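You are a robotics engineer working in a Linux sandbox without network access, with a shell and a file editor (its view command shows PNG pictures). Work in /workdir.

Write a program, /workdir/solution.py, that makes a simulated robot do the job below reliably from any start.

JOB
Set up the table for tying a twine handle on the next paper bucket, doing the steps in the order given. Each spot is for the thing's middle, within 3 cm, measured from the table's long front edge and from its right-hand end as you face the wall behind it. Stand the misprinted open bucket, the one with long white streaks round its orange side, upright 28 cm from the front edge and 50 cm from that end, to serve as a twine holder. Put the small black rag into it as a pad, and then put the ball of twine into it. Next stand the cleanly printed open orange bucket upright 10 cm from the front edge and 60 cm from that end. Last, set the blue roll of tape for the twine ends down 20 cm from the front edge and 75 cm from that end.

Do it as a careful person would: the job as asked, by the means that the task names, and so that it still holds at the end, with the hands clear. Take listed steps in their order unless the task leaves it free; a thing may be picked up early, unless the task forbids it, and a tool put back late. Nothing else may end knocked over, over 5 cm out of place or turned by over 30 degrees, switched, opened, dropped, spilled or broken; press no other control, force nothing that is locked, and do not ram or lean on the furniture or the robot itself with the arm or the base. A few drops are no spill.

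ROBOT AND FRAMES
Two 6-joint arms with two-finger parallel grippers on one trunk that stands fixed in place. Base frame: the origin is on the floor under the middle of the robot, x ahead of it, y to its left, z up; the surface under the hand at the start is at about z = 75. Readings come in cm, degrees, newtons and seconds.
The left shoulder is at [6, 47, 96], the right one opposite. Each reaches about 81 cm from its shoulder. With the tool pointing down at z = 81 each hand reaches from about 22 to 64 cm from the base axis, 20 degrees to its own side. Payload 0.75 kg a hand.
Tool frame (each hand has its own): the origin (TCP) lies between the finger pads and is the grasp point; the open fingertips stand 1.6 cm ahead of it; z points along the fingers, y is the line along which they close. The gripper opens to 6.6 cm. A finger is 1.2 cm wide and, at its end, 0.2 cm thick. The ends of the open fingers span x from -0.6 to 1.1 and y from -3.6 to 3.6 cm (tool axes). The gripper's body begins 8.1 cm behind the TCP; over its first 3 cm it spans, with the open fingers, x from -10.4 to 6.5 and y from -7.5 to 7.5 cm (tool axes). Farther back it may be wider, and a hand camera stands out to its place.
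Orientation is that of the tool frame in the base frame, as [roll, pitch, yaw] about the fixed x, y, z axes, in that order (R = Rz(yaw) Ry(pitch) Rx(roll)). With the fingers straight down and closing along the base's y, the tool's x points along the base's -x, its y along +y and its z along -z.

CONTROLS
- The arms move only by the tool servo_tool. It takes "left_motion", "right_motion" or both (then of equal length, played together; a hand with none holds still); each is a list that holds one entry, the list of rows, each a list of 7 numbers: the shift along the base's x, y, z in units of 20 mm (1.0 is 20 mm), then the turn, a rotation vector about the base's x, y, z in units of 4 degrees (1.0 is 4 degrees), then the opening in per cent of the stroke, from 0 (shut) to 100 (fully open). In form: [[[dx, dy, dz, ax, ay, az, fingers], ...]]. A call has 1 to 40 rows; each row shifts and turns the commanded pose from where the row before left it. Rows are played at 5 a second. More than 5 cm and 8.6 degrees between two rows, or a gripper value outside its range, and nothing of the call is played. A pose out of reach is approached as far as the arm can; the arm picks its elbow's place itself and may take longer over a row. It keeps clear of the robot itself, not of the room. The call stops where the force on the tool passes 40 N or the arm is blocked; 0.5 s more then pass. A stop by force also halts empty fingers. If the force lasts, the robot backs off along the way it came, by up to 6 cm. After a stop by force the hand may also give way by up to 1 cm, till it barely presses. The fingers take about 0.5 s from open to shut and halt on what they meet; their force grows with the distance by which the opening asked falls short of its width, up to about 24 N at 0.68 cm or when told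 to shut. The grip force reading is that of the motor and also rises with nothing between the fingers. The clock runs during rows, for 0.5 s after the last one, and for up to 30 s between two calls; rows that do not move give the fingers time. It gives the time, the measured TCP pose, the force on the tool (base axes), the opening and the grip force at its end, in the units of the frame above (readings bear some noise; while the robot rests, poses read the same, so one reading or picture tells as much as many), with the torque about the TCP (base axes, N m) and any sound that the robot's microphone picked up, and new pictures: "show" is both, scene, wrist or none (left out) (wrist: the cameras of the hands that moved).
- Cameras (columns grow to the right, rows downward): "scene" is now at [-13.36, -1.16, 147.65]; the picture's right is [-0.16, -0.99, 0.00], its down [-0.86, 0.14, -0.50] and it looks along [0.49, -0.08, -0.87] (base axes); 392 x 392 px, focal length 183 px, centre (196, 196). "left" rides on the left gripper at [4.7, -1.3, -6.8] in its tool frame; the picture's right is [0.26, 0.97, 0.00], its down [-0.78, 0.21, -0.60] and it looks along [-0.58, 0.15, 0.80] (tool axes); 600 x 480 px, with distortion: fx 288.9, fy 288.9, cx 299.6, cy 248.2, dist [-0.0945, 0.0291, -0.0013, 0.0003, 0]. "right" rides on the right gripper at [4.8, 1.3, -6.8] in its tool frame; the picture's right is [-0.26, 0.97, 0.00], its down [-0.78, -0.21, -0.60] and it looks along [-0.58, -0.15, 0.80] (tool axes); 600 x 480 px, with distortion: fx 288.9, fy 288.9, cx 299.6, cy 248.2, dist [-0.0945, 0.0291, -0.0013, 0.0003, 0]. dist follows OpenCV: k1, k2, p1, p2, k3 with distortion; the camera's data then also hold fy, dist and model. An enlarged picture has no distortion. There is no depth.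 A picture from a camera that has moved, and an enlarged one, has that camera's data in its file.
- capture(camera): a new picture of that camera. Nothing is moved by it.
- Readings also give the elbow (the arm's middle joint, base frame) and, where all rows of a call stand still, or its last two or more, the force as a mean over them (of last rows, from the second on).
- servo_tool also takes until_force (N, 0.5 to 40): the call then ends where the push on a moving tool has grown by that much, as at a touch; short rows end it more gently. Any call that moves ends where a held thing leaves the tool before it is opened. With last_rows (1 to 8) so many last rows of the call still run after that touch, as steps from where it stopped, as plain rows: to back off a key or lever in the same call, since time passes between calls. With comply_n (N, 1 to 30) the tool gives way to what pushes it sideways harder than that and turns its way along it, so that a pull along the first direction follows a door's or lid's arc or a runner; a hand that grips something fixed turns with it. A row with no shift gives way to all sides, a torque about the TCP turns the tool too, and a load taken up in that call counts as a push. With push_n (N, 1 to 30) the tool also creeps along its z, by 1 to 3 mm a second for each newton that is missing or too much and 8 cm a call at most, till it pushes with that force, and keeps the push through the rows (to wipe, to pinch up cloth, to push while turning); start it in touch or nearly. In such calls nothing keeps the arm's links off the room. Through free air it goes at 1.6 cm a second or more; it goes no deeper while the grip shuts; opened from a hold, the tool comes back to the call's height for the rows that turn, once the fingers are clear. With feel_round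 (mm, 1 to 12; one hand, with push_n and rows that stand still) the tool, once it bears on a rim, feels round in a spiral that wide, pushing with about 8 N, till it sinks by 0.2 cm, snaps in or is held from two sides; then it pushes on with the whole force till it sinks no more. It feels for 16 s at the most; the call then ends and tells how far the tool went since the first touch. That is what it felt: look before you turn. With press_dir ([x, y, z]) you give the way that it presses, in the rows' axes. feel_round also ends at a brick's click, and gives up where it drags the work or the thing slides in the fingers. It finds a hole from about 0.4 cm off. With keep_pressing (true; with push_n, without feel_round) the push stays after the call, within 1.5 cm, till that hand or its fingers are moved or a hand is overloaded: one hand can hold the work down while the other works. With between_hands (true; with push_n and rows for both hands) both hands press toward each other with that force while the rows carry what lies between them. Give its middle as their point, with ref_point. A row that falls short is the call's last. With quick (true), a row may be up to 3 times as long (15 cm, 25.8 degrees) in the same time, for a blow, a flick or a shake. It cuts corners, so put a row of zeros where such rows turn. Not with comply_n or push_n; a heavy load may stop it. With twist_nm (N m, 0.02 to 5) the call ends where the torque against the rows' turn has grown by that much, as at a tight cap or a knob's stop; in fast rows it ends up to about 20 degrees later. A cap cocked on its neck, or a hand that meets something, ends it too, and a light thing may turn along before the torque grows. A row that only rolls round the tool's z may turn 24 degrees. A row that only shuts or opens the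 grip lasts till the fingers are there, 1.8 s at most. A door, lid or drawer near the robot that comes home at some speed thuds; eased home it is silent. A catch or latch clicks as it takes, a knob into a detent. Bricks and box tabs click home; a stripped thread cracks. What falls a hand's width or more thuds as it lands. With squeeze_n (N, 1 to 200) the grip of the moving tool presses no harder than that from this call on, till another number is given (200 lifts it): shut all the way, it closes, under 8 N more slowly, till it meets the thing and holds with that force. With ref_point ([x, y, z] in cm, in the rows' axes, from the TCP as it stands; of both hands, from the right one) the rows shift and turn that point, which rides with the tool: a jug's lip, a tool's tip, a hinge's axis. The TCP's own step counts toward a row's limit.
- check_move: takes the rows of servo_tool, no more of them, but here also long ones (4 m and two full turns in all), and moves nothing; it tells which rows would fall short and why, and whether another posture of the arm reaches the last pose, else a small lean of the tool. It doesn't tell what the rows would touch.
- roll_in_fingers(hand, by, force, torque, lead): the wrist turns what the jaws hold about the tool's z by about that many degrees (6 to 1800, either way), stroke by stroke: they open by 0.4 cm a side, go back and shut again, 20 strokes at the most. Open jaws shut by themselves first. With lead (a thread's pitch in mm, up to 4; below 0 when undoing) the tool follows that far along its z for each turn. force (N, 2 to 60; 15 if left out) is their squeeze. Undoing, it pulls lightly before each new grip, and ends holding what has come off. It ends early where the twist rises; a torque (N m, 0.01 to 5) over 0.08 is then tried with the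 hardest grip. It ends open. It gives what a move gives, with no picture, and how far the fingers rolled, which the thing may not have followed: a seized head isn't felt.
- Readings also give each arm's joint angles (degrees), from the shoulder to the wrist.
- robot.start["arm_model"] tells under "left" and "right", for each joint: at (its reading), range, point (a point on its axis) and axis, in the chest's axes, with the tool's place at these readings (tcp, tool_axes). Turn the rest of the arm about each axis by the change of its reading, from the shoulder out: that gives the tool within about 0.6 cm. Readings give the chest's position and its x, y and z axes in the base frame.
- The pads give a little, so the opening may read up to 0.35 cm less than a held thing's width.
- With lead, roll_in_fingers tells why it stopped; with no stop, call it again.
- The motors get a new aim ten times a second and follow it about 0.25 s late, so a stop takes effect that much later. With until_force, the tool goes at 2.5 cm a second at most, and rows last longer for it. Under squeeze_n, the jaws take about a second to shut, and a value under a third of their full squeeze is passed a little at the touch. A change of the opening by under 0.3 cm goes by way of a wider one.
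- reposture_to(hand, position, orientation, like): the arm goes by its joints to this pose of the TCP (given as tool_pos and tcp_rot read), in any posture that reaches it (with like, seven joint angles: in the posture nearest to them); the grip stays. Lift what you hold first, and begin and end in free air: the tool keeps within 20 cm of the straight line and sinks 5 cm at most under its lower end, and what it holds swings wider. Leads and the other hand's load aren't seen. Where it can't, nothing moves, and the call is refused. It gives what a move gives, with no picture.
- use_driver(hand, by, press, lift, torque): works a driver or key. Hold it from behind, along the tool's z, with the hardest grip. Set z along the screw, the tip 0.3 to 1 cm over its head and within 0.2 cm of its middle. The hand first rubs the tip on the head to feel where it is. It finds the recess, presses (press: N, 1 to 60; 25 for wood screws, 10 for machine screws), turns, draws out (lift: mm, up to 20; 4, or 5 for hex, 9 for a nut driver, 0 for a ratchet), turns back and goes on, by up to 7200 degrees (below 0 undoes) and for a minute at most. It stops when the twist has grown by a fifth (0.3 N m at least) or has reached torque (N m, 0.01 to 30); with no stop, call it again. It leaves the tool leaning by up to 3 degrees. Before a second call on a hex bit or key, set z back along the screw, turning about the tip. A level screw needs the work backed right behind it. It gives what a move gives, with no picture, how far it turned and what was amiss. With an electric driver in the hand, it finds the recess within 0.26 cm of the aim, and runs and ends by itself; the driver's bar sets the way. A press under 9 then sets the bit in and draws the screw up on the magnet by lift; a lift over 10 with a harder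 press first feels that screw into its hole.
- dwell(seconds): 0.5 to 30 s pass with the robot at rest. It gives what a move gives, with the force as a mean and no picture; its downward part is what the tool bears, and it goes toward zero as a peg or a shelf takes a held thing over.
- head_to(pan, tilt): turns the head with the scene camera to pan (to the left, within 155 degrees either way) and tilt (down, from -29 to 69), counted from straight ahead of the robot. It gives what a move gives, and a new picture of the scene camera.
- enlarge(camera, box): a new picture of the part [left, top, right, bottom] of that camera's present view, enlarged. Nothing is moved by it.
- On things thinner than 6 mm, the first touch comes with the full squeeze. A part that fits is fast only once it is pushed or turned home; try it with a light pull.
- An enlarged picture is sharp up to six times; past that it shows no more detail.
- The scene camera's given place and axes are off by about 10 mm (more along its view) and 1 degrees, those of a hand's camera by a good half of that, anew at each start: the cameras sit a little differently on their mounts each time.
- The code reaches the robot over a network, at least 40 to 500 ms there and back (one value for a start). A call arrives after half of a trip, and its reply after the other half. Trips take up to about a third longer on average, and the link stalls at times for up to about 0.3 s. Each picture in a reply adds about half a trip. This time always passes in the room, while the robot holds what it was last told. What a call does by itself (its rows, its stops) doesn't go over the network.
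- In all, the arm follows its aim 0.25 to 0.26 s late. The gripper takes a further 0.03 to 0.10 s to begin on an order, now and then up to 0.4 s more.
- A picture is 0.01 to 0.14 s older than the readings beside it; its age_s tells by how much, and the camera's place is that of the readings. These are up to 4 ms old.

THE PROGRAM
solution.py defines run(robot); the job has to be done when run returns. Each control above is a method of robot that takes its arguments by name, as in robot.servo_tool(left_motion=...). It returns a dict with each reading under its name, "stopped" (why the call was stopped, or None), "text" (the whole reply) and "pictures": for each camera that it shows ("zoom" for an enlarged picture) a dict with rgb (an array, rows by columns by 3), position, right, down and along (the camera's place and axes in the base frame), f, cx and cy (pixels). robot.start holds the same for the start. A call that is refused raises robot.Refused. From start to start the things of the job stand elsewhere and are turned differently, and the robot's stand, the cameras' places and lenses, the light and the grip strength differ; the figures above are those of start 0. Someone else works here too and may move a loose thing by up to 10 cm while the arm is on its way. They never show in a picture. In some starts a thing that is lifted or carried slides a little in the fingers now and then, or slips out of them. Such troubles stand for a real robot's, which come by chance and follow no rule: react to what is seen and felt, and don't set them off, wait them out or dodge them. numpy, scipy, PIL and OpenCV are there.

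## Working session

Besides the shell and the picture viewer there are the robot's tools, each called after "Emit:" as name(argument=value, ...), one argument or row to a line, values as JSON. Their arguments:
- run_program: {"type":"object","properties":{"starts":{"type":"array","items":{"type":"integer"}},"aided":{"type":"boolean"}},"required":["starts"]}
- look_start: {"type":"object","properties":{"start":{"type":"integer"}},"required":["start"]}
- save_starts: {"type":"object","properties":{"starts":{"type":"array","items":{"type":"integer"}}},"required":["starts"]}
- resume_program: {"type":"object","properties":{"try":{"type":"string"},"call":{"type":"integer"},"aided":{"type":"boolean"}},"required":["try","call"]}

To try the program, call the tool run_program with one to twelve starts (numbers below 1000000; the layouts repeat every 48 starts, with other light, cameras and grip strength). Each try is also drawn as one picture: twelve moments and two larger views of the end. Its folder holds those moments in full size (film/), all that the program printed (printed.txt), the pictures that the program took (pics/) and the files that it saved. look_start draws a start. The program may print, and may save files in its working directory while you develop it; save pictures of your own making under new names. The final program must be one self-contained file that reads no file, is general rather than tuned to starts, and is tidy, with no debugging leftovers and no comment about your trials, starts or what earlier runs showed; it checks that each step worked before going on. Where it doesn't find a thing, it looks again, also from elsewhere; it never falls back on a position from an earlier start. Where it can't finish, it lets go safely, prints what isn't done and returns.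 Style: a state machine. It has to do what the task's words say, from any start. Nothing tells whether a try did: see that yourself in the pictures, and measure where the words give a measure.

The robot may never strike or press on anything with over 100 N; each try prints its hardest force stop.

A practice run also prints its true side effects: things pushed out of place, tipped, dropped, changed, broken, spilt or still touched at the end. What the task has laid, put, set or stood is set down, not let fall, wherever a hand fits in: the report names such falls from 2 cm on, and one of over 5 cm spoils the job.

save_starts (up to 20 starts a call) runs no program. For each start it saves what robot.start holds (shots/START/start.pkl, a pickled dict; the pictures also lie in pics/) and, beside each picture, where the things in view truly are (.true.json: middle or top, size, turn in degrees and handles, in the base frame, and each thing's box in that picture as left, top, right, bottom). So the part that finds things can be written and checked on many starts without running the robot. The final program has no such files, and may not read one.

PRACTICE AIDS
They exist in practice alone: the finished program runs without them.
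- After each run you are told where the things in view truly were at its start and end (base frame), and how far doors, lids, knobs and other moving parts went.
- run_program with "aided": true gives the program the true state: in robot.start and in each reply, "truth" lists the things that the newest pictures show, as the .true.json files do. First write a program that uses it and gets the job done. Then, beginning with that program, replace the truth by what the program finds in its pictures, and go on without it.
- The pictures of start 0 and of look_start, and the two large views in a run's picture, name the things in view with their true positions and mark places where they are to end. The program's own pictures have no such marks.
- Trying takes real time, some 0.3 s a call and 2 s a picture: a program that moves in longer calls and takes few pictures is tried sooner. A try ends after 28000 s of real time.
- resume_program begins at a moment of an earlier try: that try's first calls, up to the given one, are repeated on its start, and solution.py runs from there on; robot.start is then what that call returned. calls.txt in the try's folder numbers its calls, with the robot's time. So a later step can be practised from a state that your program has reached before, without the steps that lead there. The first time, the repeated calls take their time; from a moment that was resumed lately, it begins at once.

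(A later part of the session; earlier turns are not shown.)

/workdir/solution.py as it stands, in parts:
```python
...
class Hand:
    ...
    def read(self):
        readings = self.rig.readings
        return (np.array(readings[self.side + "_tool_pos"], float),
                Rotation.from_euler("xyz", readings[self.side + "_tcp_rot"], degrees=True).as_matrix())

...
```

```bash
cd /workdir && sed -n 860,1280p solution.py
```

```text
    around, flip, lean = options(np.arange(0, 360, 15), (-1, 1), leans)
    out = heading(around)
    R = grip_axes(-UP - out * np.tan(np.radians(slope)), out * flip[:, None]) @ turn(np.outer(np.radians(lean), (0, 1, 0)))
    return middle + radius * out, R, (lean / 20) ** 2


class Thing:
    """Something that the job moves, to a spot on the table or (with no spot) into the holder.

    Each kind tells its radius and top, the opening that takes it, the widths that mean it is held,
    and the distances from its grip at which the hand looks at it. What goes into the holder also tells
    the opening that releases it there, and how far aside from the middle it is best put.
    """
    level = False                            # carried low and without tilting
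    slack = 0.0                              # how far over its rest it is let go, to come out of the fingertips
    distances, squeeze = (15, 6), FULL_SQUEEZE

    def __init__(self, name, spot=None):
        self.name, self.spot = name, spot
        self.place, self.done, self.tries, self.failed_grips = None, False, 0, []

    def posts(self):
        """Upright cylinders (x, y, radius, top) that enclose it."""
        return [(*self.place, self.radius, self.top)]

    def take_nearest(self, places):
        if places:
            self.place = min(places, key=lambda place: 0 if self.place is None else norm(place - self.place))
        return bool(places)


class Bucket(Thing):
    radius, top, opening, widths, level = RIM_R, RIM_Z, 70, (-1, 0.8), True
    distances = (13, 6)
    covered = np.zeros((0, 2))               # where something lies on its floor, counted from its middle

    def outline(self):
        rings = [ring(wall_radius(z) + 0.25, z, 24) for z in np.linspace(TABLE_Z, RIM_Z, 4)]
        return at_height(self.place, 0) + np.concatenate(rings)

    def grips(self, side):
        return wall_grips(at_height(self.place, RIM_Z - 2), RIM_R - 0.4, 5.7, (-30, -20, -10, 0, 10, 20, 30))

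    def find(self, colours, area, table):
        others = [thing.place for thing in table.buckets() if thing is not self]
        return self.take_nearest([place for place in find_buckets(colours, area)
                                  if all(norm(place - other) > RIM_R + 2 for other in others)])


class Tape(Thing):
    radius, top, opening, widths, level = TAPE_R, TAPE_Z, 70, (1.1, 2.8), True

    def outline(self):
        return at_height(self.place, 0) + np.r_[ring(TAPE_R, TABLE_Z, 16), ring(TAPE_R, TAPE_Z, 16)]

    def grips(self, side):
        return wall_grips(at_height(self.place, TABLE_Z + 2.3), (TAPE_R + CORE_R) / 2, 3, np.arange(-45, 46, 15))

    def find(self, colours, area, table):
        return self.take_nearest(find_tapes(table.unhidden(colours), area))


class Ball(Thing):
    radius, top, opening, widths = BALL_R, TABLE_Z + 2 * BALL_R, 100, (4.25, 6.4)
    release, slack = 100, 0.6
    aside = 3.0                              # it would roll to the holder's wall, and so is set down there

    def outline(self):
        rings = [ring(BALL_R * np.cos(a), BALL_R * np.sin(a), 10) for a in np.radians((-85, -45, 0, 45, 85))]
        return at_height(self.place, TABLE_Z + BALL_R) + np.concatenate(rings)

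    def grips(self, side):
        """It is wider than the gripper opens, so the fingertips take it above its middle."""
        R, lean = leanings(side, self.place, np.arange(0, 46, 7.5))
        return at_height(self.place, TABLE_Z + BALL_R) - R @ (0.28, 0, 3.05), R, (lean / 25) ** 2

    def find(self, colours, area, table):
        return self.take_nearest(find_balls(table.unhidden(colours), area))

    def patch_in(self, colours, bucket):
        return floor_patch(colours, colours.twine, bucket.place, FLOOR_Z + 2 + BALL_R, 0.12)


class Rag(Thing):
    radius, top, opening, widths = 5.5, TABLE_Z + 2.8, 100, (0.2, 4.5)
    release, aside = 55, 0.0
    squeeze = 6                              # harder, the fingertips may dig in and catch
    axis = np.array([0.0, 1.0, 0.0])

    def posts(self):
        return [(*(self.place + along * self.axis[:2]), 3.2, self.top) for along in (-2.5, 0, 2.5)]

    def outline(self):
        axes = np.stack([self.axis, np.cross(UP, self.axis), UP], -1)
        return placed(box(np.linspace(-5, 5, 5), (-2.5, 0, 2.5), (-1.3, 1.3)), at_height(self.place, RAG_Z), axes)

    def grips(self, side):
        """Across the roll near one end, leaning along it, so that it reaches down into the holder later.

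        Where the hand must lean far across the roll to reach it, the fingers pinch that end lengthwise.
        """
        crosswise = options((-1, 1), (-1, 1), (20, 33, 45), np.arange(-35, 36, 5), (-20, -10, 0, 10, 20))
        lengthwise = options((-1, 1), (-1, 1), (0, 10, 20), (-44, -41, -38, -34, 34, 38, 41, 44), (-85, -65, 65, 85))
        end, flip, along, across, skew = np.c_[crosswise, lengthwise][..., None]
        axis = end * self.axis
        beside = np.cross(axis, UP)
        R = grip_axes(axis * np.tan(np.radians(along)) + beside * np.tan(np.radians(across)) - UP,
                      flip * (beside + axis * np.tan(np.radians(skew))))
        p = at_height(self.place, RAG_Z + 0.5) - 3 * axis - beside * np.tan(np.radians(across))
        rise = np.degrees(np.arcsin(R[:, 2, 1]))
        return p, R, (rise / 11) ** 2 + np.minimum((along - 33) ** 2 + skew ** 2, 35 ** 2)[:, 0] / 15 ** 2

    def find(self, colours, area, table):
        for middle, axis, (length, width), whole in find_rags(table.unhidden(colours), area, table.top()):
            if whole and length < 15 and width < 10:
                self.place, self.axis = middle, axis if axis @ self.axis > 0 else -axis
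                return True
            if self.place is None or norm(middle - self.place) < 3.5:
                self.place = middle if self.place is None else self.place
                return True
        return False

    def patch_in(self, colours, bucket):
        return floor_patch(colours, ramp(colours.light, -1.0, -1.3), bucket.place, FLOOR_Z + 1.3, 0.15)


class Table:
    """What is known of the table and of what is on it."""

    def __init__(self, things):
        self.things, self.corner, self.stacks, self.heap = things, None, [], np.zeros((0, 2))

    def top(self):
        return self.corner + 1, self.corner + (70, 200)

    def work_area(self):
        return self.corner + (3, 5), self.corner + (58, 95)

    def goal(self, thing):
        return None if thing.spot is None else self.corner + thing.spot

    def step(self):
        """The thing of the first step that is not done."""
        return next((thing for thing in self.things if not thing.done), None)

    def after_moving(self, thing, place):
        later, moved = copy.copy(self), copy.copy(thing)
        moved.place = place
        later.things = [moved if other is thing else other for other in self.things]
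        return later

    def buckets(self):
        return [thing for thing in self.things if isinstance(thing, Bucket) and thing.place is not None]

    def unhidden(self, colours):
        return colours.behind([bucket.outline() for bucket in self.buckets()])

    def gap(self, points, without=()):
        """Least distance from each set of points to the robot's stand, the wall and what is on the table."""
        x, y, z = points[..., :1], points[..., 1:2], points[..., 2:]

        def apart(out, up):
            return (np.hypot(out.clip(0), up.clip(0)) + np.maximum(out, up).clip(max=0)).min((-1, -2), initial=50)

        def distance(posts):
            posts = np.reshape(posts, (-1, 4))
            return apart(np.hypot(x - posts[:, 0], y - posts[:, 1]) - posts[:, 2], z - posts[:, 3])

        solid = [post for thing in self.things if thing.place is not None and thing not in without for post in thing.posts()]
        solid += [(*place, RIM_R + 2.5, TABLE_Z + 29) for place in self.stacks]
        solid += [(*shoulder[:2], 8, shoulder[2] + 3) for shoulder in SHOULDER.values()]
        soft = [(*place, 1.0, TABLE_Z + 2) for place in self.heap]
        gaps = [distance(solid), distance(soft).clip(0) + 0.8, apart(x - STAND_X, z - STAND_Z)]
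        if self.corner is not None:
            gaps.append(self.corner[0] + TABLE_DEPTH - x.max((-1, -2)))
        return np.min(gaps, 0)


# ---------------------------------------------------------------- planning

RELAY_COST = 9.0                             # of setting a thing down once more, for another hand or grip
MEETING = np.array([34.0, 0.0, 106.0])       # where one hand can take something from the other


class Hold:
    """A thing in the fingers: the pose in which it was taken, and its shape in the tool frame."""

    def __init__(self, thing, p, R):
        self.thing, self.p, self.R = thing, p, R
        self.arm = p - at_height(thing.place, 0)
        self.points = (thing.outline() - p) @ R

    def standing_at(self, places, turns):
        """Poses that put the thing at those places (z: its height over the table), turned by those degrees."""
        spin = turn(np.outer(np.radians(turns), UP))
        return places + spin @ self.arm, spin @ self.R


def crowding(gap):
    return np.where(gap > 0.1, 8 * ramp(gap, 3.5, 0) ** 3, np.inf)


def poor_sight(hand, table, p, R):
    """Cost of pointing the hand's camera towards the window on the left, or past the cloth."""
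    camera = placed(hand.mount[1][None], p, R)
    rays = placed(unit(box((-0.8, -0.45, 0.45, 0.8), (-0.7, -0.3), 1)) @ hand.mount[0], np.zeros(3), R)
    hits = camera + rays * (camera[..., 2:] - TABLE_Z) / np.maximum(-rays[..., 2:], 0.1)
    front = STAND_X if table.corner is None else table.corner[0]
    return ramp((R @ hand.mount[0][2])[..., 1], 0, 0.6) + 2 * ramp(hits[..., 0], front + 8, front).mean(-1) ** 2


def alike(R, other):
    return (R * other).sum((1, 2)) > 1 + 2 * np.cos(np.radians(25))


def cheapest(cost, count):
    order = np.argsort(cost)[:count]
    return order[np.isfinite(cost[order])]


def approach_cost(hand, table, thing, p, R):
    """Cost of the room that the open hand has at those grips of a thing, and on its way there."""
    fingers, body = hand.fingers(p, R, thing.opening), hand.body(p, R)
    gaps = [body[..., 2].min(-1) - TABLE_Z, table.gap(body) + 1]
    for back in (0, 5, 10):
        gaps.append(table.gap(np.concatenate([fingers, body], -2) - back * R[:, None, :, 2], [thing]))
    return crowding(np.min(gaps, 0))


def grips_of(hand, thing):
    """A thing's grips, raised where a fingertip would meet the table, and their costs."""
    p, R, cost = thing.grips(hand.side)
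    lowest = hand.fingers(p, R, thing.opening)[..., 2].min(-1)
    return p + np.outer((TABLE_Z + 0.25 - lowest).clip(0), UP), R, cost


def plan_standing(hand, table, hold, place):
    """Best way to stand a held thing on the table: (cost, p, R)."""
    p, R = hold.standing_at(at_height(place, hold.thing.slack), np.arange(0, 360, 10))
    turned = abs(posture(hand.side, p, R)[1] - posture(hand.side, hold.p, hold.R)[1])
    cost = hand.strain(p + 3 * UP * hold.thing.level, R) + approach_cost(hand, table, hold.thing, p, R) + turned / 90
    cost[table.gap(placed(hold.points, p, R), [hold.thing]) < 0] = np.inf
    return cost.min(), p[cost.argmin()], R[cost.argmin()]


def plan_inserting(hand, table, hold, holder):
    """Best way to lay a held thing into the holder, as low as the hand fits in: (cost, p, R)."""
    def lowest(points, margin):
        radii = np.array([FOOT_R - 0.1, RIM_R - 0.45, RIM_R - 0.4, RIM_R + 2 * margin, RIM_R + 2 * margin + 0.3]) - margin
        floor = np.interp(norm(points[..., :2] - holder.place), radii, (TABLE_Z, RIM_Z, RIM_Z + 0.1, RIM_Z + 0.1, TABLE_Z + 2))
        return (floor - points[..., 2]).max(-1)

    thing = hold.thing
    axes, _ = leanings(hand.side, holder.place, np.r_[0:15:5, 15:30:2.5, 30:51:5])
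    offsets = np.r_[ring(0, 0, 1), ring(1.2, 0, 6), ring(2.2, 0, 8), ring(3.0, 0, 15)]
    offsets = offsets[norm(offsets) < thing.aside + 2.5]
    padding = 2 * (norm(offsets[:, None, :2] - holder.covered) < 2.5).sum(-1) * CELL ** 2 / (np.pi * 2.5 ** 2)
    R, offset, pad = np.repeat(axes, len(offsets), 0), np.tile(offsets, (len(axes), 1)), np.tile(padding, len(axes))
    middle = R @ hold.points.mean(0)
    height = middle[:, 2] - (R[:, 2] @ hold.points.T).min(-1)
    p = at_height(holder.place, FLOOR_Z + 0.3) + offset + np.outer(height + pad, UP) - middle
    cost = (hand.strain(p + 2 * UP, R) + 0.5 * poor_sight(hand, table, p, R) + 4 * ramp(height, 4.6, 5.6)
            + 0.7 * abs(norm(offset) - thing.aside))
    use = cheapest(cost + 2 * pad + norm((p - 8 * R[..., 2])[:, :2] - holder.place), 3000)
    p, R, cost, pad = p[use], R[use], cost[use], pad[use]
    shape = np.concatenate([hand.fingers(p, R, thing.release), placed(hand.housing, p, R)], -2)
    fall = np.maximum(lowest(shape, 0.6), lowest(placed(hold.points, p, R), 0.6)).clip(0)
    drop = fall + 0.7 * pad
    p, cost = p + np.outer(fall.clip(thing.slack), UP), np.where(fall + pad < 4.6, cost + drop + 0.8 * drop ** 2, np.inf)
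    use = cheapest(cost, 60)
    if not len(use):
        return np.inf, None, None
    p, R = p[use], R[use]
    cost = cost[use] + crowding(table.gap(hand.body(p, R), [thing, holder]))
    return cost.min(), p[cost.argmin()], R[cost.argmin()]


def plan_putting(hand, table, hold, place):
    if place is None:
        return plan_inserting(hand, table, hold, table.things[0])
    return plan_standing(hand, table, hold, place)


def plan_move(hand, table, thing, place):
    """Best of a thing's grips for taking it to a place (None: into the holder): (cost, its number)."""
    p, R, cost = grips_of(hand, thing)
    cost = cost + hand.strain(p + 3 * UP * thing.level, R) + poor_sight(hand, table, p - 6 * R[..., 2], R)
    for side, failed in thing.failed_grips:
        cost += 2 * (side == hand.side) * alike(R, failed)
    use = cheapest(cost, 200)
    if not len(use):
        return np.inf, None
    cost = cost[use] + approach_cost(hand, table, thing, p[use], R[use])
    best = np.inf, None
    for _ in range(8):
        i = cost.argmin()
        if cost[i] >= best[0]:
            break
        total = cost[i] + plan_putting(hand, table, Hold(thing, p[use[i]], R[use[i]]), place)[0]
        best = min(best, (total, use[i]), key=lambda plan: plan[0])
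        cost[alike(R[use], R[use[i]])] = np.inf
    return best


def free_places(table, thing, cost_of, count):
    """Places with room for a thing and the hand round it, the cheapest first."""
    places = table_grid(*zip(table.corner + (thing.radius + 3, 20), table.corner + (45, 90)), 2).reshape(-1, 3)
    room = table.gap(places[:, None], [thing]) - thing.radius
    cost = np.where(room > 2, cost_of(places[:, :2]) + 10 * ramp(room, 7, 2), np.inf)
    return places[cheapest(cost, count), :2]


def plan_either(hands, table, thing, place):
    """The better hand's way to take a thing to a place: (cost, grip, hand, place)."""
    return min([(*plan_move(hand, table, thing, place), hand, place) for hand in hands], key=lambda plan: plan[0])


def plan_delivery(hands, table):
    """Next move of the step's thing, to its goal or to where both hands reach it well: (cost, grip, hand, place)."""
    def farther_shoulder(places):
        return np.max([norm(places - shoulder[:2]) for shoulder in SHOULDER.values()], 0)

    thing = table.step()
    plans = [plan_either(hands, table, thing, table.goal(thing))]
    if plans[0][0] > RELAY_COST:
        for place in free_places(table, thing, farther_shoulder, 3):
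            cost, *move = plan_either(hands, table, thing, place)
            if norm(place - thing.place) > 5 and np.isfinite(cost):
                later = table.after_moving(thing, place)
                plans.append((cost + RELAY_COST + plan_either(hands, later, later.step(), table.goal(thing))[0], *move))
    return min(plans, key=lambda plan: plan[0])


def plan_step(hands, table):
    """The next move as (thing, grip, hand, place): of the step's thing, or of a later one that is in its way."""
    step = table.step()
    cost, *move = plan_delivery(hands, table)
    if np.isfinite(cost):
        return step, *move
    ends = np.array([step.place, table.things[0].place if step.spot is None else table.goal(step)])
    others = [thing for thing in table.things if thing is not step and not thing.done and thing.place is not None]
    for other in sorted(others, key=lambda other: norm(ends - other.place).min() - other.radius)[:2]:
        def aside(places):
            near = ramp(norm(places[:, None] - ends).min(1) - other.radius, 18, 8)
            too_soon = other.spot is not None and norm(places - table.goal(other)) < 6
            return np.where(too_soon, np.inf, norm(places - other.place) + 30 * near)

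        for place in free_places(table, other, aside, 24)[::6]:
            cost, *move = plan_either(hands, table, other, place)
            if np.isfinite(cost) and np.isfinite(plan_delivery(hands, table.after_moving(other, place))[0]):
                return other, *move
    raise Setback(f"no hand can move the {step.name} from where it is")


def plan_meeting(giver, taker):
    """Poses of both hands, well apart and over the buckets, in which one grips what hangs from the other."""
    choices = []
    for hand, p, leans in ((giver, MEETING, (25, 35)), (taker, MEETING - 5.5 * UP, (55, 70))):
        R, _ = leanings(hand.side, p, leans)
        p = np.tile(p, (len(R), 1))
        cost = hand.strain(p, R) + 20 * R[:, 2, 1] ** 2
        choices.append([(cost[i], p[i], R[i], hand.body(p[i], R[i])) for i in cheapest(cost, 40)])

    def cost_of(pair):
        (cost, _, R, body), (other_cost, _, other_R, other_body) = pair
        gap = norm(body[:, None] - other_body).min()
        return cost + other_cost + crowding(gap / 2 - 1) - 5 * (R[:, 1] @ other_R[:, 1]) ** 2

    return [choice[1:3] for choice in min(itertools.product(*choices), key=cost_of)]


def plan_view(hand, table, point, distance, slant):
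    """A pose from which the hand's camera sees a point past the fingers, slant degrees off plumb: (cost, p, R)."""
    R, _ = leanings(hand.side, point, np.arange(-20, 51, 10))
    ray = unit((0, -0.36, 1)) @ hand.mount[0]
    p = point - R @ (hand.mount[1] + distance * ray)
    turned = abs(posture(hand.side, p, R)[1] - posture(hand.side, *hand.pose())[1])
    askew = np.arccos(-(R @ ray)[:, 2].clip(-1, 1)) - np.radians(slant)
    cost = hand.strain(p, R) + 20 * askew ** 2 + poor_sight(hand, table, p, R) + turned / 120
    shape = np.concatenate([hand.fingers(p, R, 100), hand.body(p, R), placed(hand.load, p, R)], -2)
    cost += crowding(table.gap(shape) - 2)
    return cost.min(), p[cost.argmin()], R[cost.argmin()]


def shortfall(p, gap, wanted):
    """How far a path falls short of the wanted room, beyond what its two ends do."""
    from_ends = np.minimum(gap[0] + 0.3 * norm(p - p[0]), gap[-1] + 0.3 * norm(p - p[-1]))
    return (np.minimum(wanted, from_ends) - gap).clip(0).max()


def plan_travel(hand, table, p, R, without=()):
    """The lowest way to a pose that clears everything: the rise that begins it, and the rest."""
    start, ways = hand.pose(), []
    for height in (0, 94, 98, 103, 108, 113):
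        over = [(at_height(q, max(q[2], height)), axes) for q, axes in (start, (p, R))]
        legs = [hand.eased(*hand.between(*keys)) for keys in ((start, over[0]), (*over, (p, R)))]
        path = [np.concatenate(part) for part in zip(*legs)]
        shape = np.concatenate([hand.fingers(*path, 100), hand.body(*path), placed(hand.load, *path)], -2)
        gap = np.minimum(table.gap(shape, without), shape[..., 2].min(-1) - TABLE_Z)
        ways.append((10 * shortfall(path[0], gap, 3.0) + 0.05 * len(gap), legs))
    return min(ways, key=lambda way: way[0])[1]


def plan_level_carry(hand, table, hold, p, R):
    """The lowest way to carry a thing level to over where the pose stands it, round or over what is between."""
    start = hand.pose()
    ends = [at_height(q + axes @ hold.R.T @ -hold.arm, 0) for q, axes in (start, (p, R))]
    yaws = [posture(hand.side, *pose)[1] for pose in ((hold.p, hold.R), start, (p, R))]
    share = np.linspace(0, 1, int(max(norm(ends[1] - ends[0]) / 1.2, abs(yaws[2] - yaws[1]) / 4)) + 3)[:, None]
    aside, ways = np.cross(UP, unit(ends[1] - ends[0])), []
    for lift, bow in zip(*options((2.5, 5, 10, 18), (0, -3, 3, -7, 7, -12, 12))):
        places = ends[0] + share * (ends[1] - ends[0]) + bow * np.sin(np.pi * share) * aside + lift * UP
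        path = hold.standing_at(places, yaws[1] - yaws[0] + share[:, 0] * (yaws[2] - yaws[1]))
        shape = np.concatenate([hand.fingers(*path, 0), hand.body(*path), placed(hold.points, *path)], -2)
        short = shortfall(path[0], table.gap(shape, [hold.thing]), 1.8)
        off_table = (table.corner[0] + FOOT_R - places[1:-1, 0]).clip(0).max()
        ways.append((10 * short + off_table + 0.4 * lift + 0.1 * abs(bow) + min(hand.strain(*path).max(), 6), path))
    return min(ways, key=lambda way: way[0])[1]


# ---------------------------------------------------------------- the job
```

```bash
cd /workdir && sed -n 1280,1710p solution.py
```

```text
# ---------------------------------------------------------------- the job

GOOD, STILL_GOOD = 1.2, 2.4                  # distance from its spot: of a thing just put down, and later on
STREAKED = 0.4                               # streakiness that parts the two buckets
MOST_TRIES = 10


def corners(area, z):
    return box(*zip(*area), z)


class Job:
    """A state machine: each state is a method that returns the next one, or None at the end."""

    def __init__(self, robot):
        self.rig = Rig(robot)
        self.head, self.hands = Head(self.rig), [Hand(self.rig, "right"), Hand(self.rig, "left")]
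        self.holder = Bucket("misprinted bucket", (28, 50))
        self.clean = Bucket("clean bucket", (10, 60))
        self.table = Table([self.holder, Rag("rag"), Ball("ball of twine"), self.clean, Tape("tape", (20, 75))])
        self.thing = self.hand = self.hold = self.grip = self.target = None
        self.setbacks = 0

    def run(self):
        state = self.survey
        while state:
            try:
                state = state()
            except Setback as setback:
                print(f"Setback: {setback}.")
                self.setbacks += 1
                state = self.recover if state != self.give_up else None
        for thing in self.table.things:
            if not thing.done:
                print(f"Not done: the {thing.name} is not in its place.")

    # Moves and looks that several states share.

    def travel(self, hand, p, R):
        carried = [self.thing] if self.hold and hand is self.hand else []
        rise, rest = plan_travel(hand, self.table, p, R, carried)
        speed = 1.6 if carried else 3.2
        if len(rise[0]) > 1:
            hand.follow(rise, speed)
            hand.settle(rise[0][-1], 1.5)
        hand.follow(rest, speed)

    def park(self, *hands):
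        for hand in hands:
            if norm(hand.pose()[0] - PARK[hand.side]) > 3:
                self.travel(hand, PARK[hand.side], DOWN)

    def use(self, hand):
        self.park(*[other for other in self.hands if other is not hand])
        self.hand = hand

    def view(self, point, hands=None, distance=30, slant=0):
        """Looks at a point with the hand that sees it best; None if none can."""
        plans = [(*plan_view(hand, self.table, point, distance, slant), hand) for hand in hands or self.hands]
        cost, p, R, hand = min(plans, key=lambda plan: plan[0])
        if not np.isfinite(cost):
            return None
        self.use(hand)
        self.travel(hand, p, R)
        return hand.look()

    def look_past(self, hand, place):
        """What the scene camera sees round a place, past that hand's arm."""
        return self.head.look(corners((place - 18, place + 18), (TABLE_Z, RIM_Z))).hide(*hand.silhouettes())

    def views_of_table(self):
        """Hand pictures of the work area, from one place after another."""
        for spot in ((30, 65), (30, 40), (12, 60), (30, 85), (42, 25), (48, 55), (12, 30), (12, 85)):
            colours = self.view(at_height(self.table.corner + spot, TABLE_Z), distance=38)
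            if colours:
                yield colours

    def streaks(self, bucket, hand):
        """Streakiness of a bucket as that hand's camera (None: the scene camera) sees it; None if it does not."""
        if hand:
            colours = self.view(at_height(bucket.place, TABLE_Z + 7), [hand], distance=38, slant=45)
        else:
            colours = self.head.look(bucket.outline())
        if not self.find_near(bucket, colours):
            return None
        away = norm(bucket.place - colours.view.C[:2])
        nearer = [other.outline() for other in self.table.buckets() if norm(other.place - colours.view.C[:2]) < away - 1]
        return streakiness(colours.behind(nearer), bucket.place)

    def holder_is_streaked(self):
        """Whether the bucket taken for the holder has the streaks, from as many sides as it takes to tell."""
        self.park(*self.hands)
        lead = 0.0
        for hand in (None, *self.hands):
            for bucket, sign in ((self.holder, 1), (self.clean, -1)):
                score = self.streaks(bucket, hand)
                lead += 0 if score is None else sign * (score - STREAKED)
            if abs(lead) > 0.35:
                return lead > 0
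        raise Setback("the two buckets cannot be told apart")

    def find_near(self, thing, colours, reach=13):
        return bool(colours) and thing.find(colours, (thing.place - reach, thing.place + reach), self.table)

    def offset(self, thing):
        return norm(thing.place - self.table.goal(thing))

    def withdraw(self):
        """Opens the hand and backs it out of whatever is round its fingers."""
        thing, hand = self.thing, self.hand
        inside = thing.spot is None and norm(hand.pose()[0][:2] - self.holder.place) < RIM_R
        hand.grip(thing.release if inside else thing.opening)
        self.hold, hand.load = None, NO_LOAD
        if isinstance(thing, Ball) and hand.pose()[0][2] < thing.top + 7:
            self.shed()
        p, R = hand.pose()
        away, height = (UP, RIM_Z + 7) if inside else (unit(UP - R[:, 2]), thing.top + 11)
        if p[2] < height - 2:
            clear = p + away * (height - p[2]) / away[2]
            hand.go(clear, R, 1.5)
            hand.settle(clear, 1.5)

    def shed(self):
        """Lifts the open fingers just off the ball, and works them if it is wedged between their tips."""
        hand = self.hand
        hand.settle(hand.pose()[0] + 1.8 * UP, 0.5)
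        for _ in range(3):
            if hand.grip(60) < self.thing.widths[0]:
                return
            hand.grip(100)

    def snagged(self):
        """Whether the rag still hangs from the fingers, which then do not shut."""
        if self.hand.grip(0, self.thing.squeeze) > self.thing.widths[0]:
            return True
        self.hand.grip(70)
        return False

    def tug(self, hand, p, R):
        """A move that may pull against the other hand; a stop by force ends it and slackens both arms."""
        try:
            hand.go(p, R, 1.0)
        except Setback:
            for each in self.hands:
                each.command = each.read()

    # The states.

    def survey(self):
        """Finds the true poses of the cameras and the corner of the table that the spots are measured from."""
        buckets = []
        for hand in self.hands:
            colours = None if hand.cloths else hand.look(self.rig.robot.start["pictures"][hand.side], buckets)
            for point in ((48, 0.5 * PARK[hand.side][1]), (42, 0), (55, 0.7 * PARK[hand.side][1])):
                colours = colours or self.view(at_height(point, TABLE_Z), [hand], distance=42)
            if not colours:
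                raise Setback(f"the {hand.side} camera does not make out the tablecloth")
            buckets += find_buckets(colours, ((20, -35), (65, 40)))
            if hand.side == "right":
                self.table.corner = find_corner(colours)
        for point, yaw in (((33, -24, 108), -70), ((30, -15, 110), -30), ((38, -30, 108), -100)):
            if self.table.corner is None:
                self.travel(self.hands[0], np.array(point, float), tool_axes(np.zeros(3), np.array(yaw)))
                self.table.corner = find_corner(self.hands[0].look())
        if self.table.corner is None:
            raise Setback("the corner of the table does not show")
        self.park(*self.hands)
        area = corners(self.table.work_area(), TABLE_Z)
        if not any(self.head.aim(pan, tilt, area, buckets) for pan, tilt in ((5, 50), (-5, 56), (12, 44))):
            raise Setback("the scene camera does not make out the tablecloth")
        beside = self.table.corner + (5, 90), self.table.corner + (32, 122)
        self.table.stacks = find_stack(self.head.look(corners(beside, (TABLE_Z, TABLE_Z + 30))), beside)[:1]
        return self.identify

    def identify(self):
        """Finds the two open buckets and tells them apart by the streaks."""
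        area = self.table.work_area()
        self.park(*self.hands)
        overview = self.head.look(corners(area, TABLE_Z))
        places, views = find_buckets(overview, area), self.views_of_table()
        while len(places) < 2:
            colours = next(views, None)
            if colours is None:
                raise Setback("two open buckets do not show")
            places += [new for new in find_buckets(colours, area) if all(norm(new - old) > RIM_R for old in places)]
        self.holder.place, self.clean.place = places[:2]
        if not self.holder_is_streaked():
            self.holder.place, self.clean.place = self.clean.place, self.holder.place
        for thing in self.table.things[1:]:
            thing.find(overview, area, self.table)
        heap = find_heap(self.table.unhidden(overview), area)
        self.table.heap = heap[self.table.gap(at_height(heap, TABLE_Z)[:, None]) > 3]
        self.thing = self.holder
        return self.reach

    def choose(self):
        """Looks over the table with the hands clear, and takes up the first step that does not hold."""
        self.grip = None
        self.park(*self.hands)
        area = self.table.work_area()
        overview = self.head.look(corners(area, TABLE_Z))
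        for thing in sorted(self.table.things, key=lambda thing: not isinstance(thing, Bucket)):
            if thing.spot is None and thing.done:
                continue
            seen = thing.find(overview, area, self.table)
            if thing.done and seen and self.offset(thing) > STILL_GOOD:
                print(f"The {thing.name} is no longer on its spot.")
                thing.done = False
        self.thing = self.table.step()
        if self.thing is None:
            print("The table is set up.")
            return None
        return self.search if self.thing.place is None else self.reach

    def search(self):
        """Looks for a lost thing: in the holder if it belongs there, then all over the table."""
        thing = self.thing
        if thing.spot is None and thing.tries and self.in_holder(thing):
            return self.choose
        for colours in self.views_of_table():
            if thing.find(colours, self.table.work_area(), self.table):
                return self.reach
        print(f"The {thing.name} is nowhere to be seen.")
        thing.tries += MOST_TRIES // 2
        return self.choose if thing.tries < MOST_TRIES else self.give_up

    def reach(self):
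        """Brings a hand close over the thing, looking from two distances whether it is still there."""
        step = self.thing = self.table.step()
        step.tries += 1
        if step.tries > MOST_TRIES:
            return self.give_up
        thing, number, hand, self.target = plan_step(self.hands, self.table)
        if thing is not step:
            print(f"The {thing.name} is in the way of the {step.name}.")
            self.thing = thing
        self.use(hand)
        hand.opening = thing.opening
        for distance in thing.distances:
            p, R = self.grip = [part[number] for part in grips_of(hand, thing)[:2]]
            planned = thing.place
            if distance == thing.distances[0]:
                self.travel(hand, p - distance * R[:, 2], R)
            else:
                hand.go(p - distance * R[:, 2], R, 1.5)
            if not self.find_near(thing, hand.look()):
                thing.failed_grips.append((hand.side, R))
                return self.check
            if thing is step and thing.spot is not None and self.offset(thing) < GOOD:
                return self.check
            if norm(thing.place - planned) > 1.5:
                print(f"The {thing.name} is {norm(thing.place - planned):.0f} cm from where it was seen.")
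                return self.reach
        self.grip = [part[number] for part in grips_of(hand, thing)[:2]]
        return self.take

    def take(self):
        """Closes the fingers on the thing and lifts it off the table."""
        thing, hand, (p, R) = self.thing, self.hand, self.grip
        if not hand.lower(p - 0.6 * R[:, 2], R) or hand.settle(p, 0.25) > 0.9:
            raise Setback(f"the hand did not get down to the {thing.name}")
        if isinstance(thing, Bucket) and rim_share(hand.look(), at_height(thing.place, RIM_Z - 0.15)) < 0.55:
            raise Setback(f"the wall of the {thing.name} is not between the fingers")
        if not thing.widths[0] < hand.grip(0, thing.squeeze) < thing.widths[1]:
            raise Setback(f"the fingers missed the {thing.name}")
        self.hold = Hold(thing, at_height(p, hand.pose()[0][2]), R)
        hand.load = NO_LOAD if thing.level else self.hold.points
        self.lift(2.5)
        return self.carry

    def lift(self, height):
        p, R = self.hand.pose()
        self.hand.follow(self.hand.between((p, R), (at_height(p, self.hold.p[2] + height + 1), R)), 1.0)
        self.hand.settle(at_height(p, self.hold.p[2] + height), 1.0)
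        self.confirm_hold()

    def still_holds(self):
        thing, hand = self.thing, self.hand
        if not thing.widths[0] < hand.width() < thing.widths[1]:
            return False
        if isinstance(thing, Bucket):
            colours = hand.look()
            rim = placed(self.hold.points[-24:], *hand.pose()).mean(0)
            return max(rim_share(colours, rim - slid * UP) for slid in (0.3, 1.3)) > 0.55
        return True

    def confirm_hold(self):
        if not self.still_holds():
            raise Setback(f"the {self.thing.name} is not in the fingers")

    def carry(self):
        """Takes the thing to over its place."""
        thing, hand = self.thing, self.hand
        cost, p, R = plan_putting(hand, self.table, self.hold, self.target)
        if not np.isfinite(cost):
            raise Setback(f"there is no way to put the {thing.name} down there")
        if thing.level:
            path = plan_level_carry(hand, self.table, self.hold, p, R)
            if path[0][0, 2] > hand.pose()[0][2] + 2:
                self.lift(path[0][0, 2] - self.hold.p[2])
            hand.follow(path, 1.5)
        elif self.target is not None:
            self.travel(hand, p + 4 * UP, R)
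            hand.look()
        else:
            over = RIM_Z + 3.5 - placed(hand.load, p, R)[:, 2].min()
            self.travel(hand, p + over * UP, R)
            planned = self.holder.place
            if not (self.find_near(self.holder, hand.look()) or self.find_near(self.holder, self.look_past(hand, planned))):
                self.park(hand)
                if not self.find_near(self.holder, self.look_past(hand, planned)):
                    raise Setback("the holder does not show")
            if self.offset(self.holder) > STILL_GOOD:
                self.holder.done = False
                raise Setback("the holder is no longer on its spot")
            p = p + at_height(self.holder.place - planned, 0)
            if norm(p + over * UP - hand.pose()[0]) > 2:
                self.travel(hand, p + over * UP, R)
        self.confirm_hold()
        self.grip = p, R
        return self.put

    def put(self):
        """Sets the thing down and takes the hand away."""
        thing, hand, (p, R) = self.thing, self.hand, self.grip
        if hand.lower(p, R) and self.target is not None:
            hand.settle(at_height(hand.pose()[0], p[2]), 0.35)
        if hand.pose()[0][2] > p[2] + 2.5:
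            raise Setback(f"something is in the way of the {thing.name}")
        if not thing.level:
            hand.unload()
        thing.place = self.target
        self.withdraw()
        return self.check

    def in_holder(self, thing):
        for distance in (28, 34, 24):
            colours = self.view(at_height(self.holder.place, FLOOR_Z + 2), distance=distance)
            patch = thing.patch_in(colours, self.holder) if self.find_near(self.holder, colours) else None
            if patch is not None:
                if len(patch):
                    thing.place, thing.done, self.holder.covered = None, True, patch
                    print(f"The {thing.name} is in the holder.")
                break
        return thing.done

    def check(self):
        """Finds out where the thing is now, and whether that is its place."""
        thing = self.thing
        if isinstance(thing, Rag) and self.snagged():
            return self.strip
        tolerance = GOOD if thing.tries < 4 else STILL_GOOD
        if thing.place is None:
            if thing.spot is None:
                self.in_holder(thing)
        elif not (self.find_near(thing, self.hand.look())
                  or self.find_near(thing, self.view(at_height(thing.place, thing.top - 2)))):
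            thing.place = None
        elif thing is self.table.step() and thing.spot is not None and self.offset(thing) < tolerance:
            thing.done = True
            print(f"The {thing.name} stands {self.offset(thing):.1f} cm from its spot.")
        return self.choose

    def strip(self):
        """Frees a fingertip that has caught in the rag: the other hand takes the rag off it and carries it on."""
        thing, giver = self.thing, self.hand
        taker = next(hand for hand in self.hands if hand is not giver)
        print(f"The {thing.name} hangs from a finger.")
        thing.tries += 1
        if thing.tries > MOST_TRIES:
            return self.give_up
        (p, R), (q, S) = plan_meeting(giver, taker)
        thing.place, giver.load = None, box((-5, 5), (-3, 3), (0, 10))
        self.travel(giver, p, R)
        giver.load, taker.opening = NO_LOAD, 100
        self.travel(taker, q - 12 * S[:, 2], S)
        taker.go(q, S, 1.0)
        taker.settle(q, 0.5)
        if taker.grip(0) > thing.widths[0]:
            giver.grip(50)
            self.tug(giver, p - 7 * R[:, 2], R)
        self.tug(taker, q - 12 * S[:, 2], S)
        if self.snagged() or taker.grip(0, thing.squeeze) < thing.widths[0]:
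            taker.grip(100)
            self.tug(taker, q - 12 * S[:, 2], S)
            self.park(taker)
            return self.check
        self.tug(taker, q - 12 * S[:, 2], S)
        self.use(taker)
        thing.place, thing.axis = q[:2], DOWN[:, 0]
        self.hold, self.target = Hold(thing, at_height(q, RAG_Z + 3), DOWN), None
        taker.load = self.hold.points
        return self.carry

    def recover(self):
        """After a setback: sets down what is still held, frees the hand and starts the step anew."""
        if self.setbacks > 2 * MOST_TRIES:
            return self.give_up
        if self.thing is None:
            return self.survey if self.head.correction is None else self.identify
        if self.hold and self.still_holds():
            self.thing.tries += 1
            if self.thing.tries > MOST_TRIES:
                return self.give_up
            here = placed(self.hold.points, *self.hand.pose()).mean(0)[:2]
            if self.thing.tries % 2 == 0 or not self.holder.done and self.thing.spot is None:
                self.target = free_places(self.table, self.thing, lambda places: norm(places - here), 1)[0]
            return self.carry
        if self.grip:
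            self.thing.failed_grips.append((self.hand.side, self.hold.R if self.hold else self.grip[1]))
        if self.hold:
            self.thing.place = placed(self.hold.points, *self.hand.pose()).mean(0)[:2]
        self.withdraw()
        return self.check

    def give_up(self):
        """Sets down what is held where the hand is, and takes the hands away."""
        if self.hold:
            p, R = self.hand.pose()
            self.hand.lower(at_height(p, self.hold.p[2]), R)
            self.withdraw()
        self.park(*self.hands)


def run(robot):
    Job(robot).run()
```

```bash
cd /workdir && python - <<'E'
import ast,re,collections
src=open('solution.py').read()
t=ast.parse(src)
words=collections.Counter(re.findall(r'[A-Za-z_][A-Za-z_0-9]*',src))
for n in ast.walk(t):
    if isinstance(n,(ast.FunctionDef,ast.ClassDef)) and words[n.name]<2: print('def',n.name)
    if isinstance(n,ast.Name) and isinstance(n.ctx,ast.Store) and words[n.id]<2: print('name',n.id)
    if isinstance(n,ast.Attribute) and isinstance(n.ctx,ast.Store) and words[n.attr]<2: print('attr',n.attr)
    if isinstance(n,(ast.Import,ast.ImportFrom)):
        for a in n.names:
            if words[a.asname or a.name]<2: print('import',a.name)
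for f in ast.walk(t):
    if isinstance(f,ast.FunctionDef):
        loads={n.id for n in ast.walk(f) if isinstance(n,ast.Name) and isinstance(n.ctx,ast.Load)}
        for n in ast.walk(f):
            if isinstance(n,ast.Name) and isinstance(n.ctx,ast.Store) and n.id not in loads and n.id!='_': print('local',f.name,n.id)
        for a in f.args.args:
            if a.arg not in loads and a.arg!='self': print('arg',f.name,a.arg)
E
cp solution.py dev/solution_final_candidate1.py; cat dev/sum.py; cat dev/tail.py
```

```text
arg grips side
arg grips side
arg grips side
import sys,glob,re,numpy as np
for d in sorted(glob.glob(f'/workdir/runs/{sys.argv[1]}_*')):
    L=open(d+'/dev.txt').read().split('\n'); out=[]; st=''
    for l in L:
        m=re.search(r'STATE (take|put) (\w+)',l)
        if m: st=m[1][0]+m[2][:1].upper()
        m=re.search(r'LOWERED (\w+) \[(.*)\]',l)
        if m:
            v=np.array(m[2].split(),float); out.append(f"{st}{'' if m[1]=='True' else '!'}{np.hypot(*v[:2]):.1f}/{v[2]:.1f}")
    print(d.split('start')[1],' '.join(out))


# ======== development logging ========
import pickle, time
_F = open('dev.txt', 'w'); _T = {}; _N = [0]; _LOOKS = []
_NAME = {'misprinted bucket': 'misprinted bucket', 'clean bucket': 'blank bucket', 'rag': 'rag', 'ball of twine': 'ball of twine', 'tape': 'masking tape'}
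np.set_printoptions(precision=2, suppress=True, linewidth=200)
def _log(*a): print(_N[0], *a, file=_F, flush=True)
def _note(r):
    for t in (r.get('truth') or [])[::-1]: _T[t['name']] = dict(t, at=_N[0])
def _tr(n):
    t = _T.get(_NAME.get(n, n))
    return None if t is None else {k: t[k] for k in ('at', 'centre', 'tilt', 'corners') if k in t}
def _wrap(cls, name, after):
    f = getattr(cls, name)
    def g(self, *a, **k):
        r = f(self, *a, **k); after(self, r, *a, **k); return r
    setattr(cls, name, g)
def _call(self, r, name, **k):
    old = dict(_T); _N[0] += 1; _note(r)
    j = _J[0] if _J else None
    for n in _NAME.values():
        if n in old and _T[n]['at'] == _N[0] and norm(np.array(_T[n]['centre']) - old[n]['centre']) > 0.25 and not (j and j.hold and _NAME[j.thing.name] == n):
            _log('   MOVED', n, old[n]['centre'], old[n]['at'], _T[n]['centre'])
    extra = [l for l in r['text'].split('\n') if not l.startswith(('left_', 'right_', 'time', 'chest', 'head', 'left joints', 'right joints'))]
    if name == 'servo_tool' and extra: _log('   TEXT', extra)
_wrap(Rig, 'call', _call)
_J = []
def _held(h, p, R):
    j = _J[0]
    t = j.thing and j.hand is h and h.opening == 0 and _tr(j.thing.name)
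    return f'HELD{(np.array(t["centre"]) - p) @ R} z{t["centre"][2]} tl{t.get("tilt")}' if t and t['at'] == _N[0] else ''
def _play(self, r, commands, speed, rest=1, **k):
    d = self.rig.readings; s = self.side; p, R = self.pose(); lean, yaw, roll = posture(s, p, R)
    _log(f'  {s[0]} p{p} ln{np.degrees(norm(lean)):.0f} yw{yaw:.0f} lag{self.read()[0]-self.command[0]} F{d[s+"_force"]} w{self.width()} t{d["time_s"]}', _held(self, p, R), k or '', r or '')
_wrap(Hand, 'play', _play)
_look = Hand.look
def _hlook(self, *a, **k):
    p, R = self.pose(); n = len(self.cloths); r = _look(self, *a, **k); q, S = self.pose()
    _log(f'  look {self.side[0]}', f'innov{q-p} {np.degrees(rotvec(S@R.T))}' if len(self.cloths) > n else 'NO CLOTH')
    if r is not None: _LOOKS.append(dict(n=_N[0], cam=self.side, R=r.view.R, C=r.view.C, cloth=np.median(self.cloths, 0), pose=(q, S), width=self.width(), load=self.load, truth=dict(_T), fit=len(self.cloths) > n))
    return r
Hand.look = _hlook
_wrap(Head, 'look', lambda self, r, *a: _LOOKS.append(dict(n=_N[0], cam='zoom', R=r.view.R, C=r.view.C, cloth=self.cloth, truth=dict(_T))))
for _c in (Bucket, Ball, Tape, Rag):
    def _found(self, r, colours, area, table):
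        t = _tr(self.name)
        _log(f'   find {self.name}:', r, self.place, getattr(self, 'axis', ''), '' if t is None or self.place is None else f'err{self.place - t["centre"][:2]} at{t["at"]} z{t["centre"][2]} tilt{t.get("tilt")}')
    _wrap(_c, 'find', _found)
for _f in ('rim_share', 'floor_patch', 'streakiness', 'find_corner', 'find_stack'):
    def _mk(name, f):
        def g(*a, **k):
            r = f(*a, **k); _log('   ', name, (len(r) * CELL ** 2, r.mean(0) if len(r) else '') if name == 'floor_patch' and r is not None else r); return r
        return g
    globals()[_f] = _mk(_f, globals()[_f])
_ps = plan_step
def plan_step(hands, table):
    t0 = time.process_time(); r = _ps(hands, table); _log('   plan', r[0].name, r[2].side, r[1], r[3], f'{time.process_time()-t0:.1f}s'); return r
_pp = Job.withdraw
def _withdraw(self):
    _log('   before release', _tr(self.thing.name)); _pp(self)
Job.withdraw = _withdraw
for _s in ('survey', 'identify', 'choose', 'search', 'reach', 'take', 'carry', 'put', 'check', 'recover', 'give_up'):
    def _mk(name, f):
        def g(self):
            _log('STATE', name, self.thing and self.thing.name, self.thing and _tr(self.thing.name) or '')
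            try: return f(self)
            except Setback as e: _log('SETBACK', e); raise
        return g
    setattr(Job, _s, _mk(_s, getattr(Job, _s)))
def run(robot):
    _note(robot.start); j = Job(robot); _J.append(j)
    try: j.run()
    finally:
        _log('END', j.table.corner, j.table.stacks, len(j.table.heap)); pickle.dump((_LOOKS, j.table.corner, j.table.heap), open('looks.pkl', 'wb'))
_wrap(Hand, 'lower', lambda self, r, p, R: _log('   LOWERED', r, self.pose()[0] - p))
```

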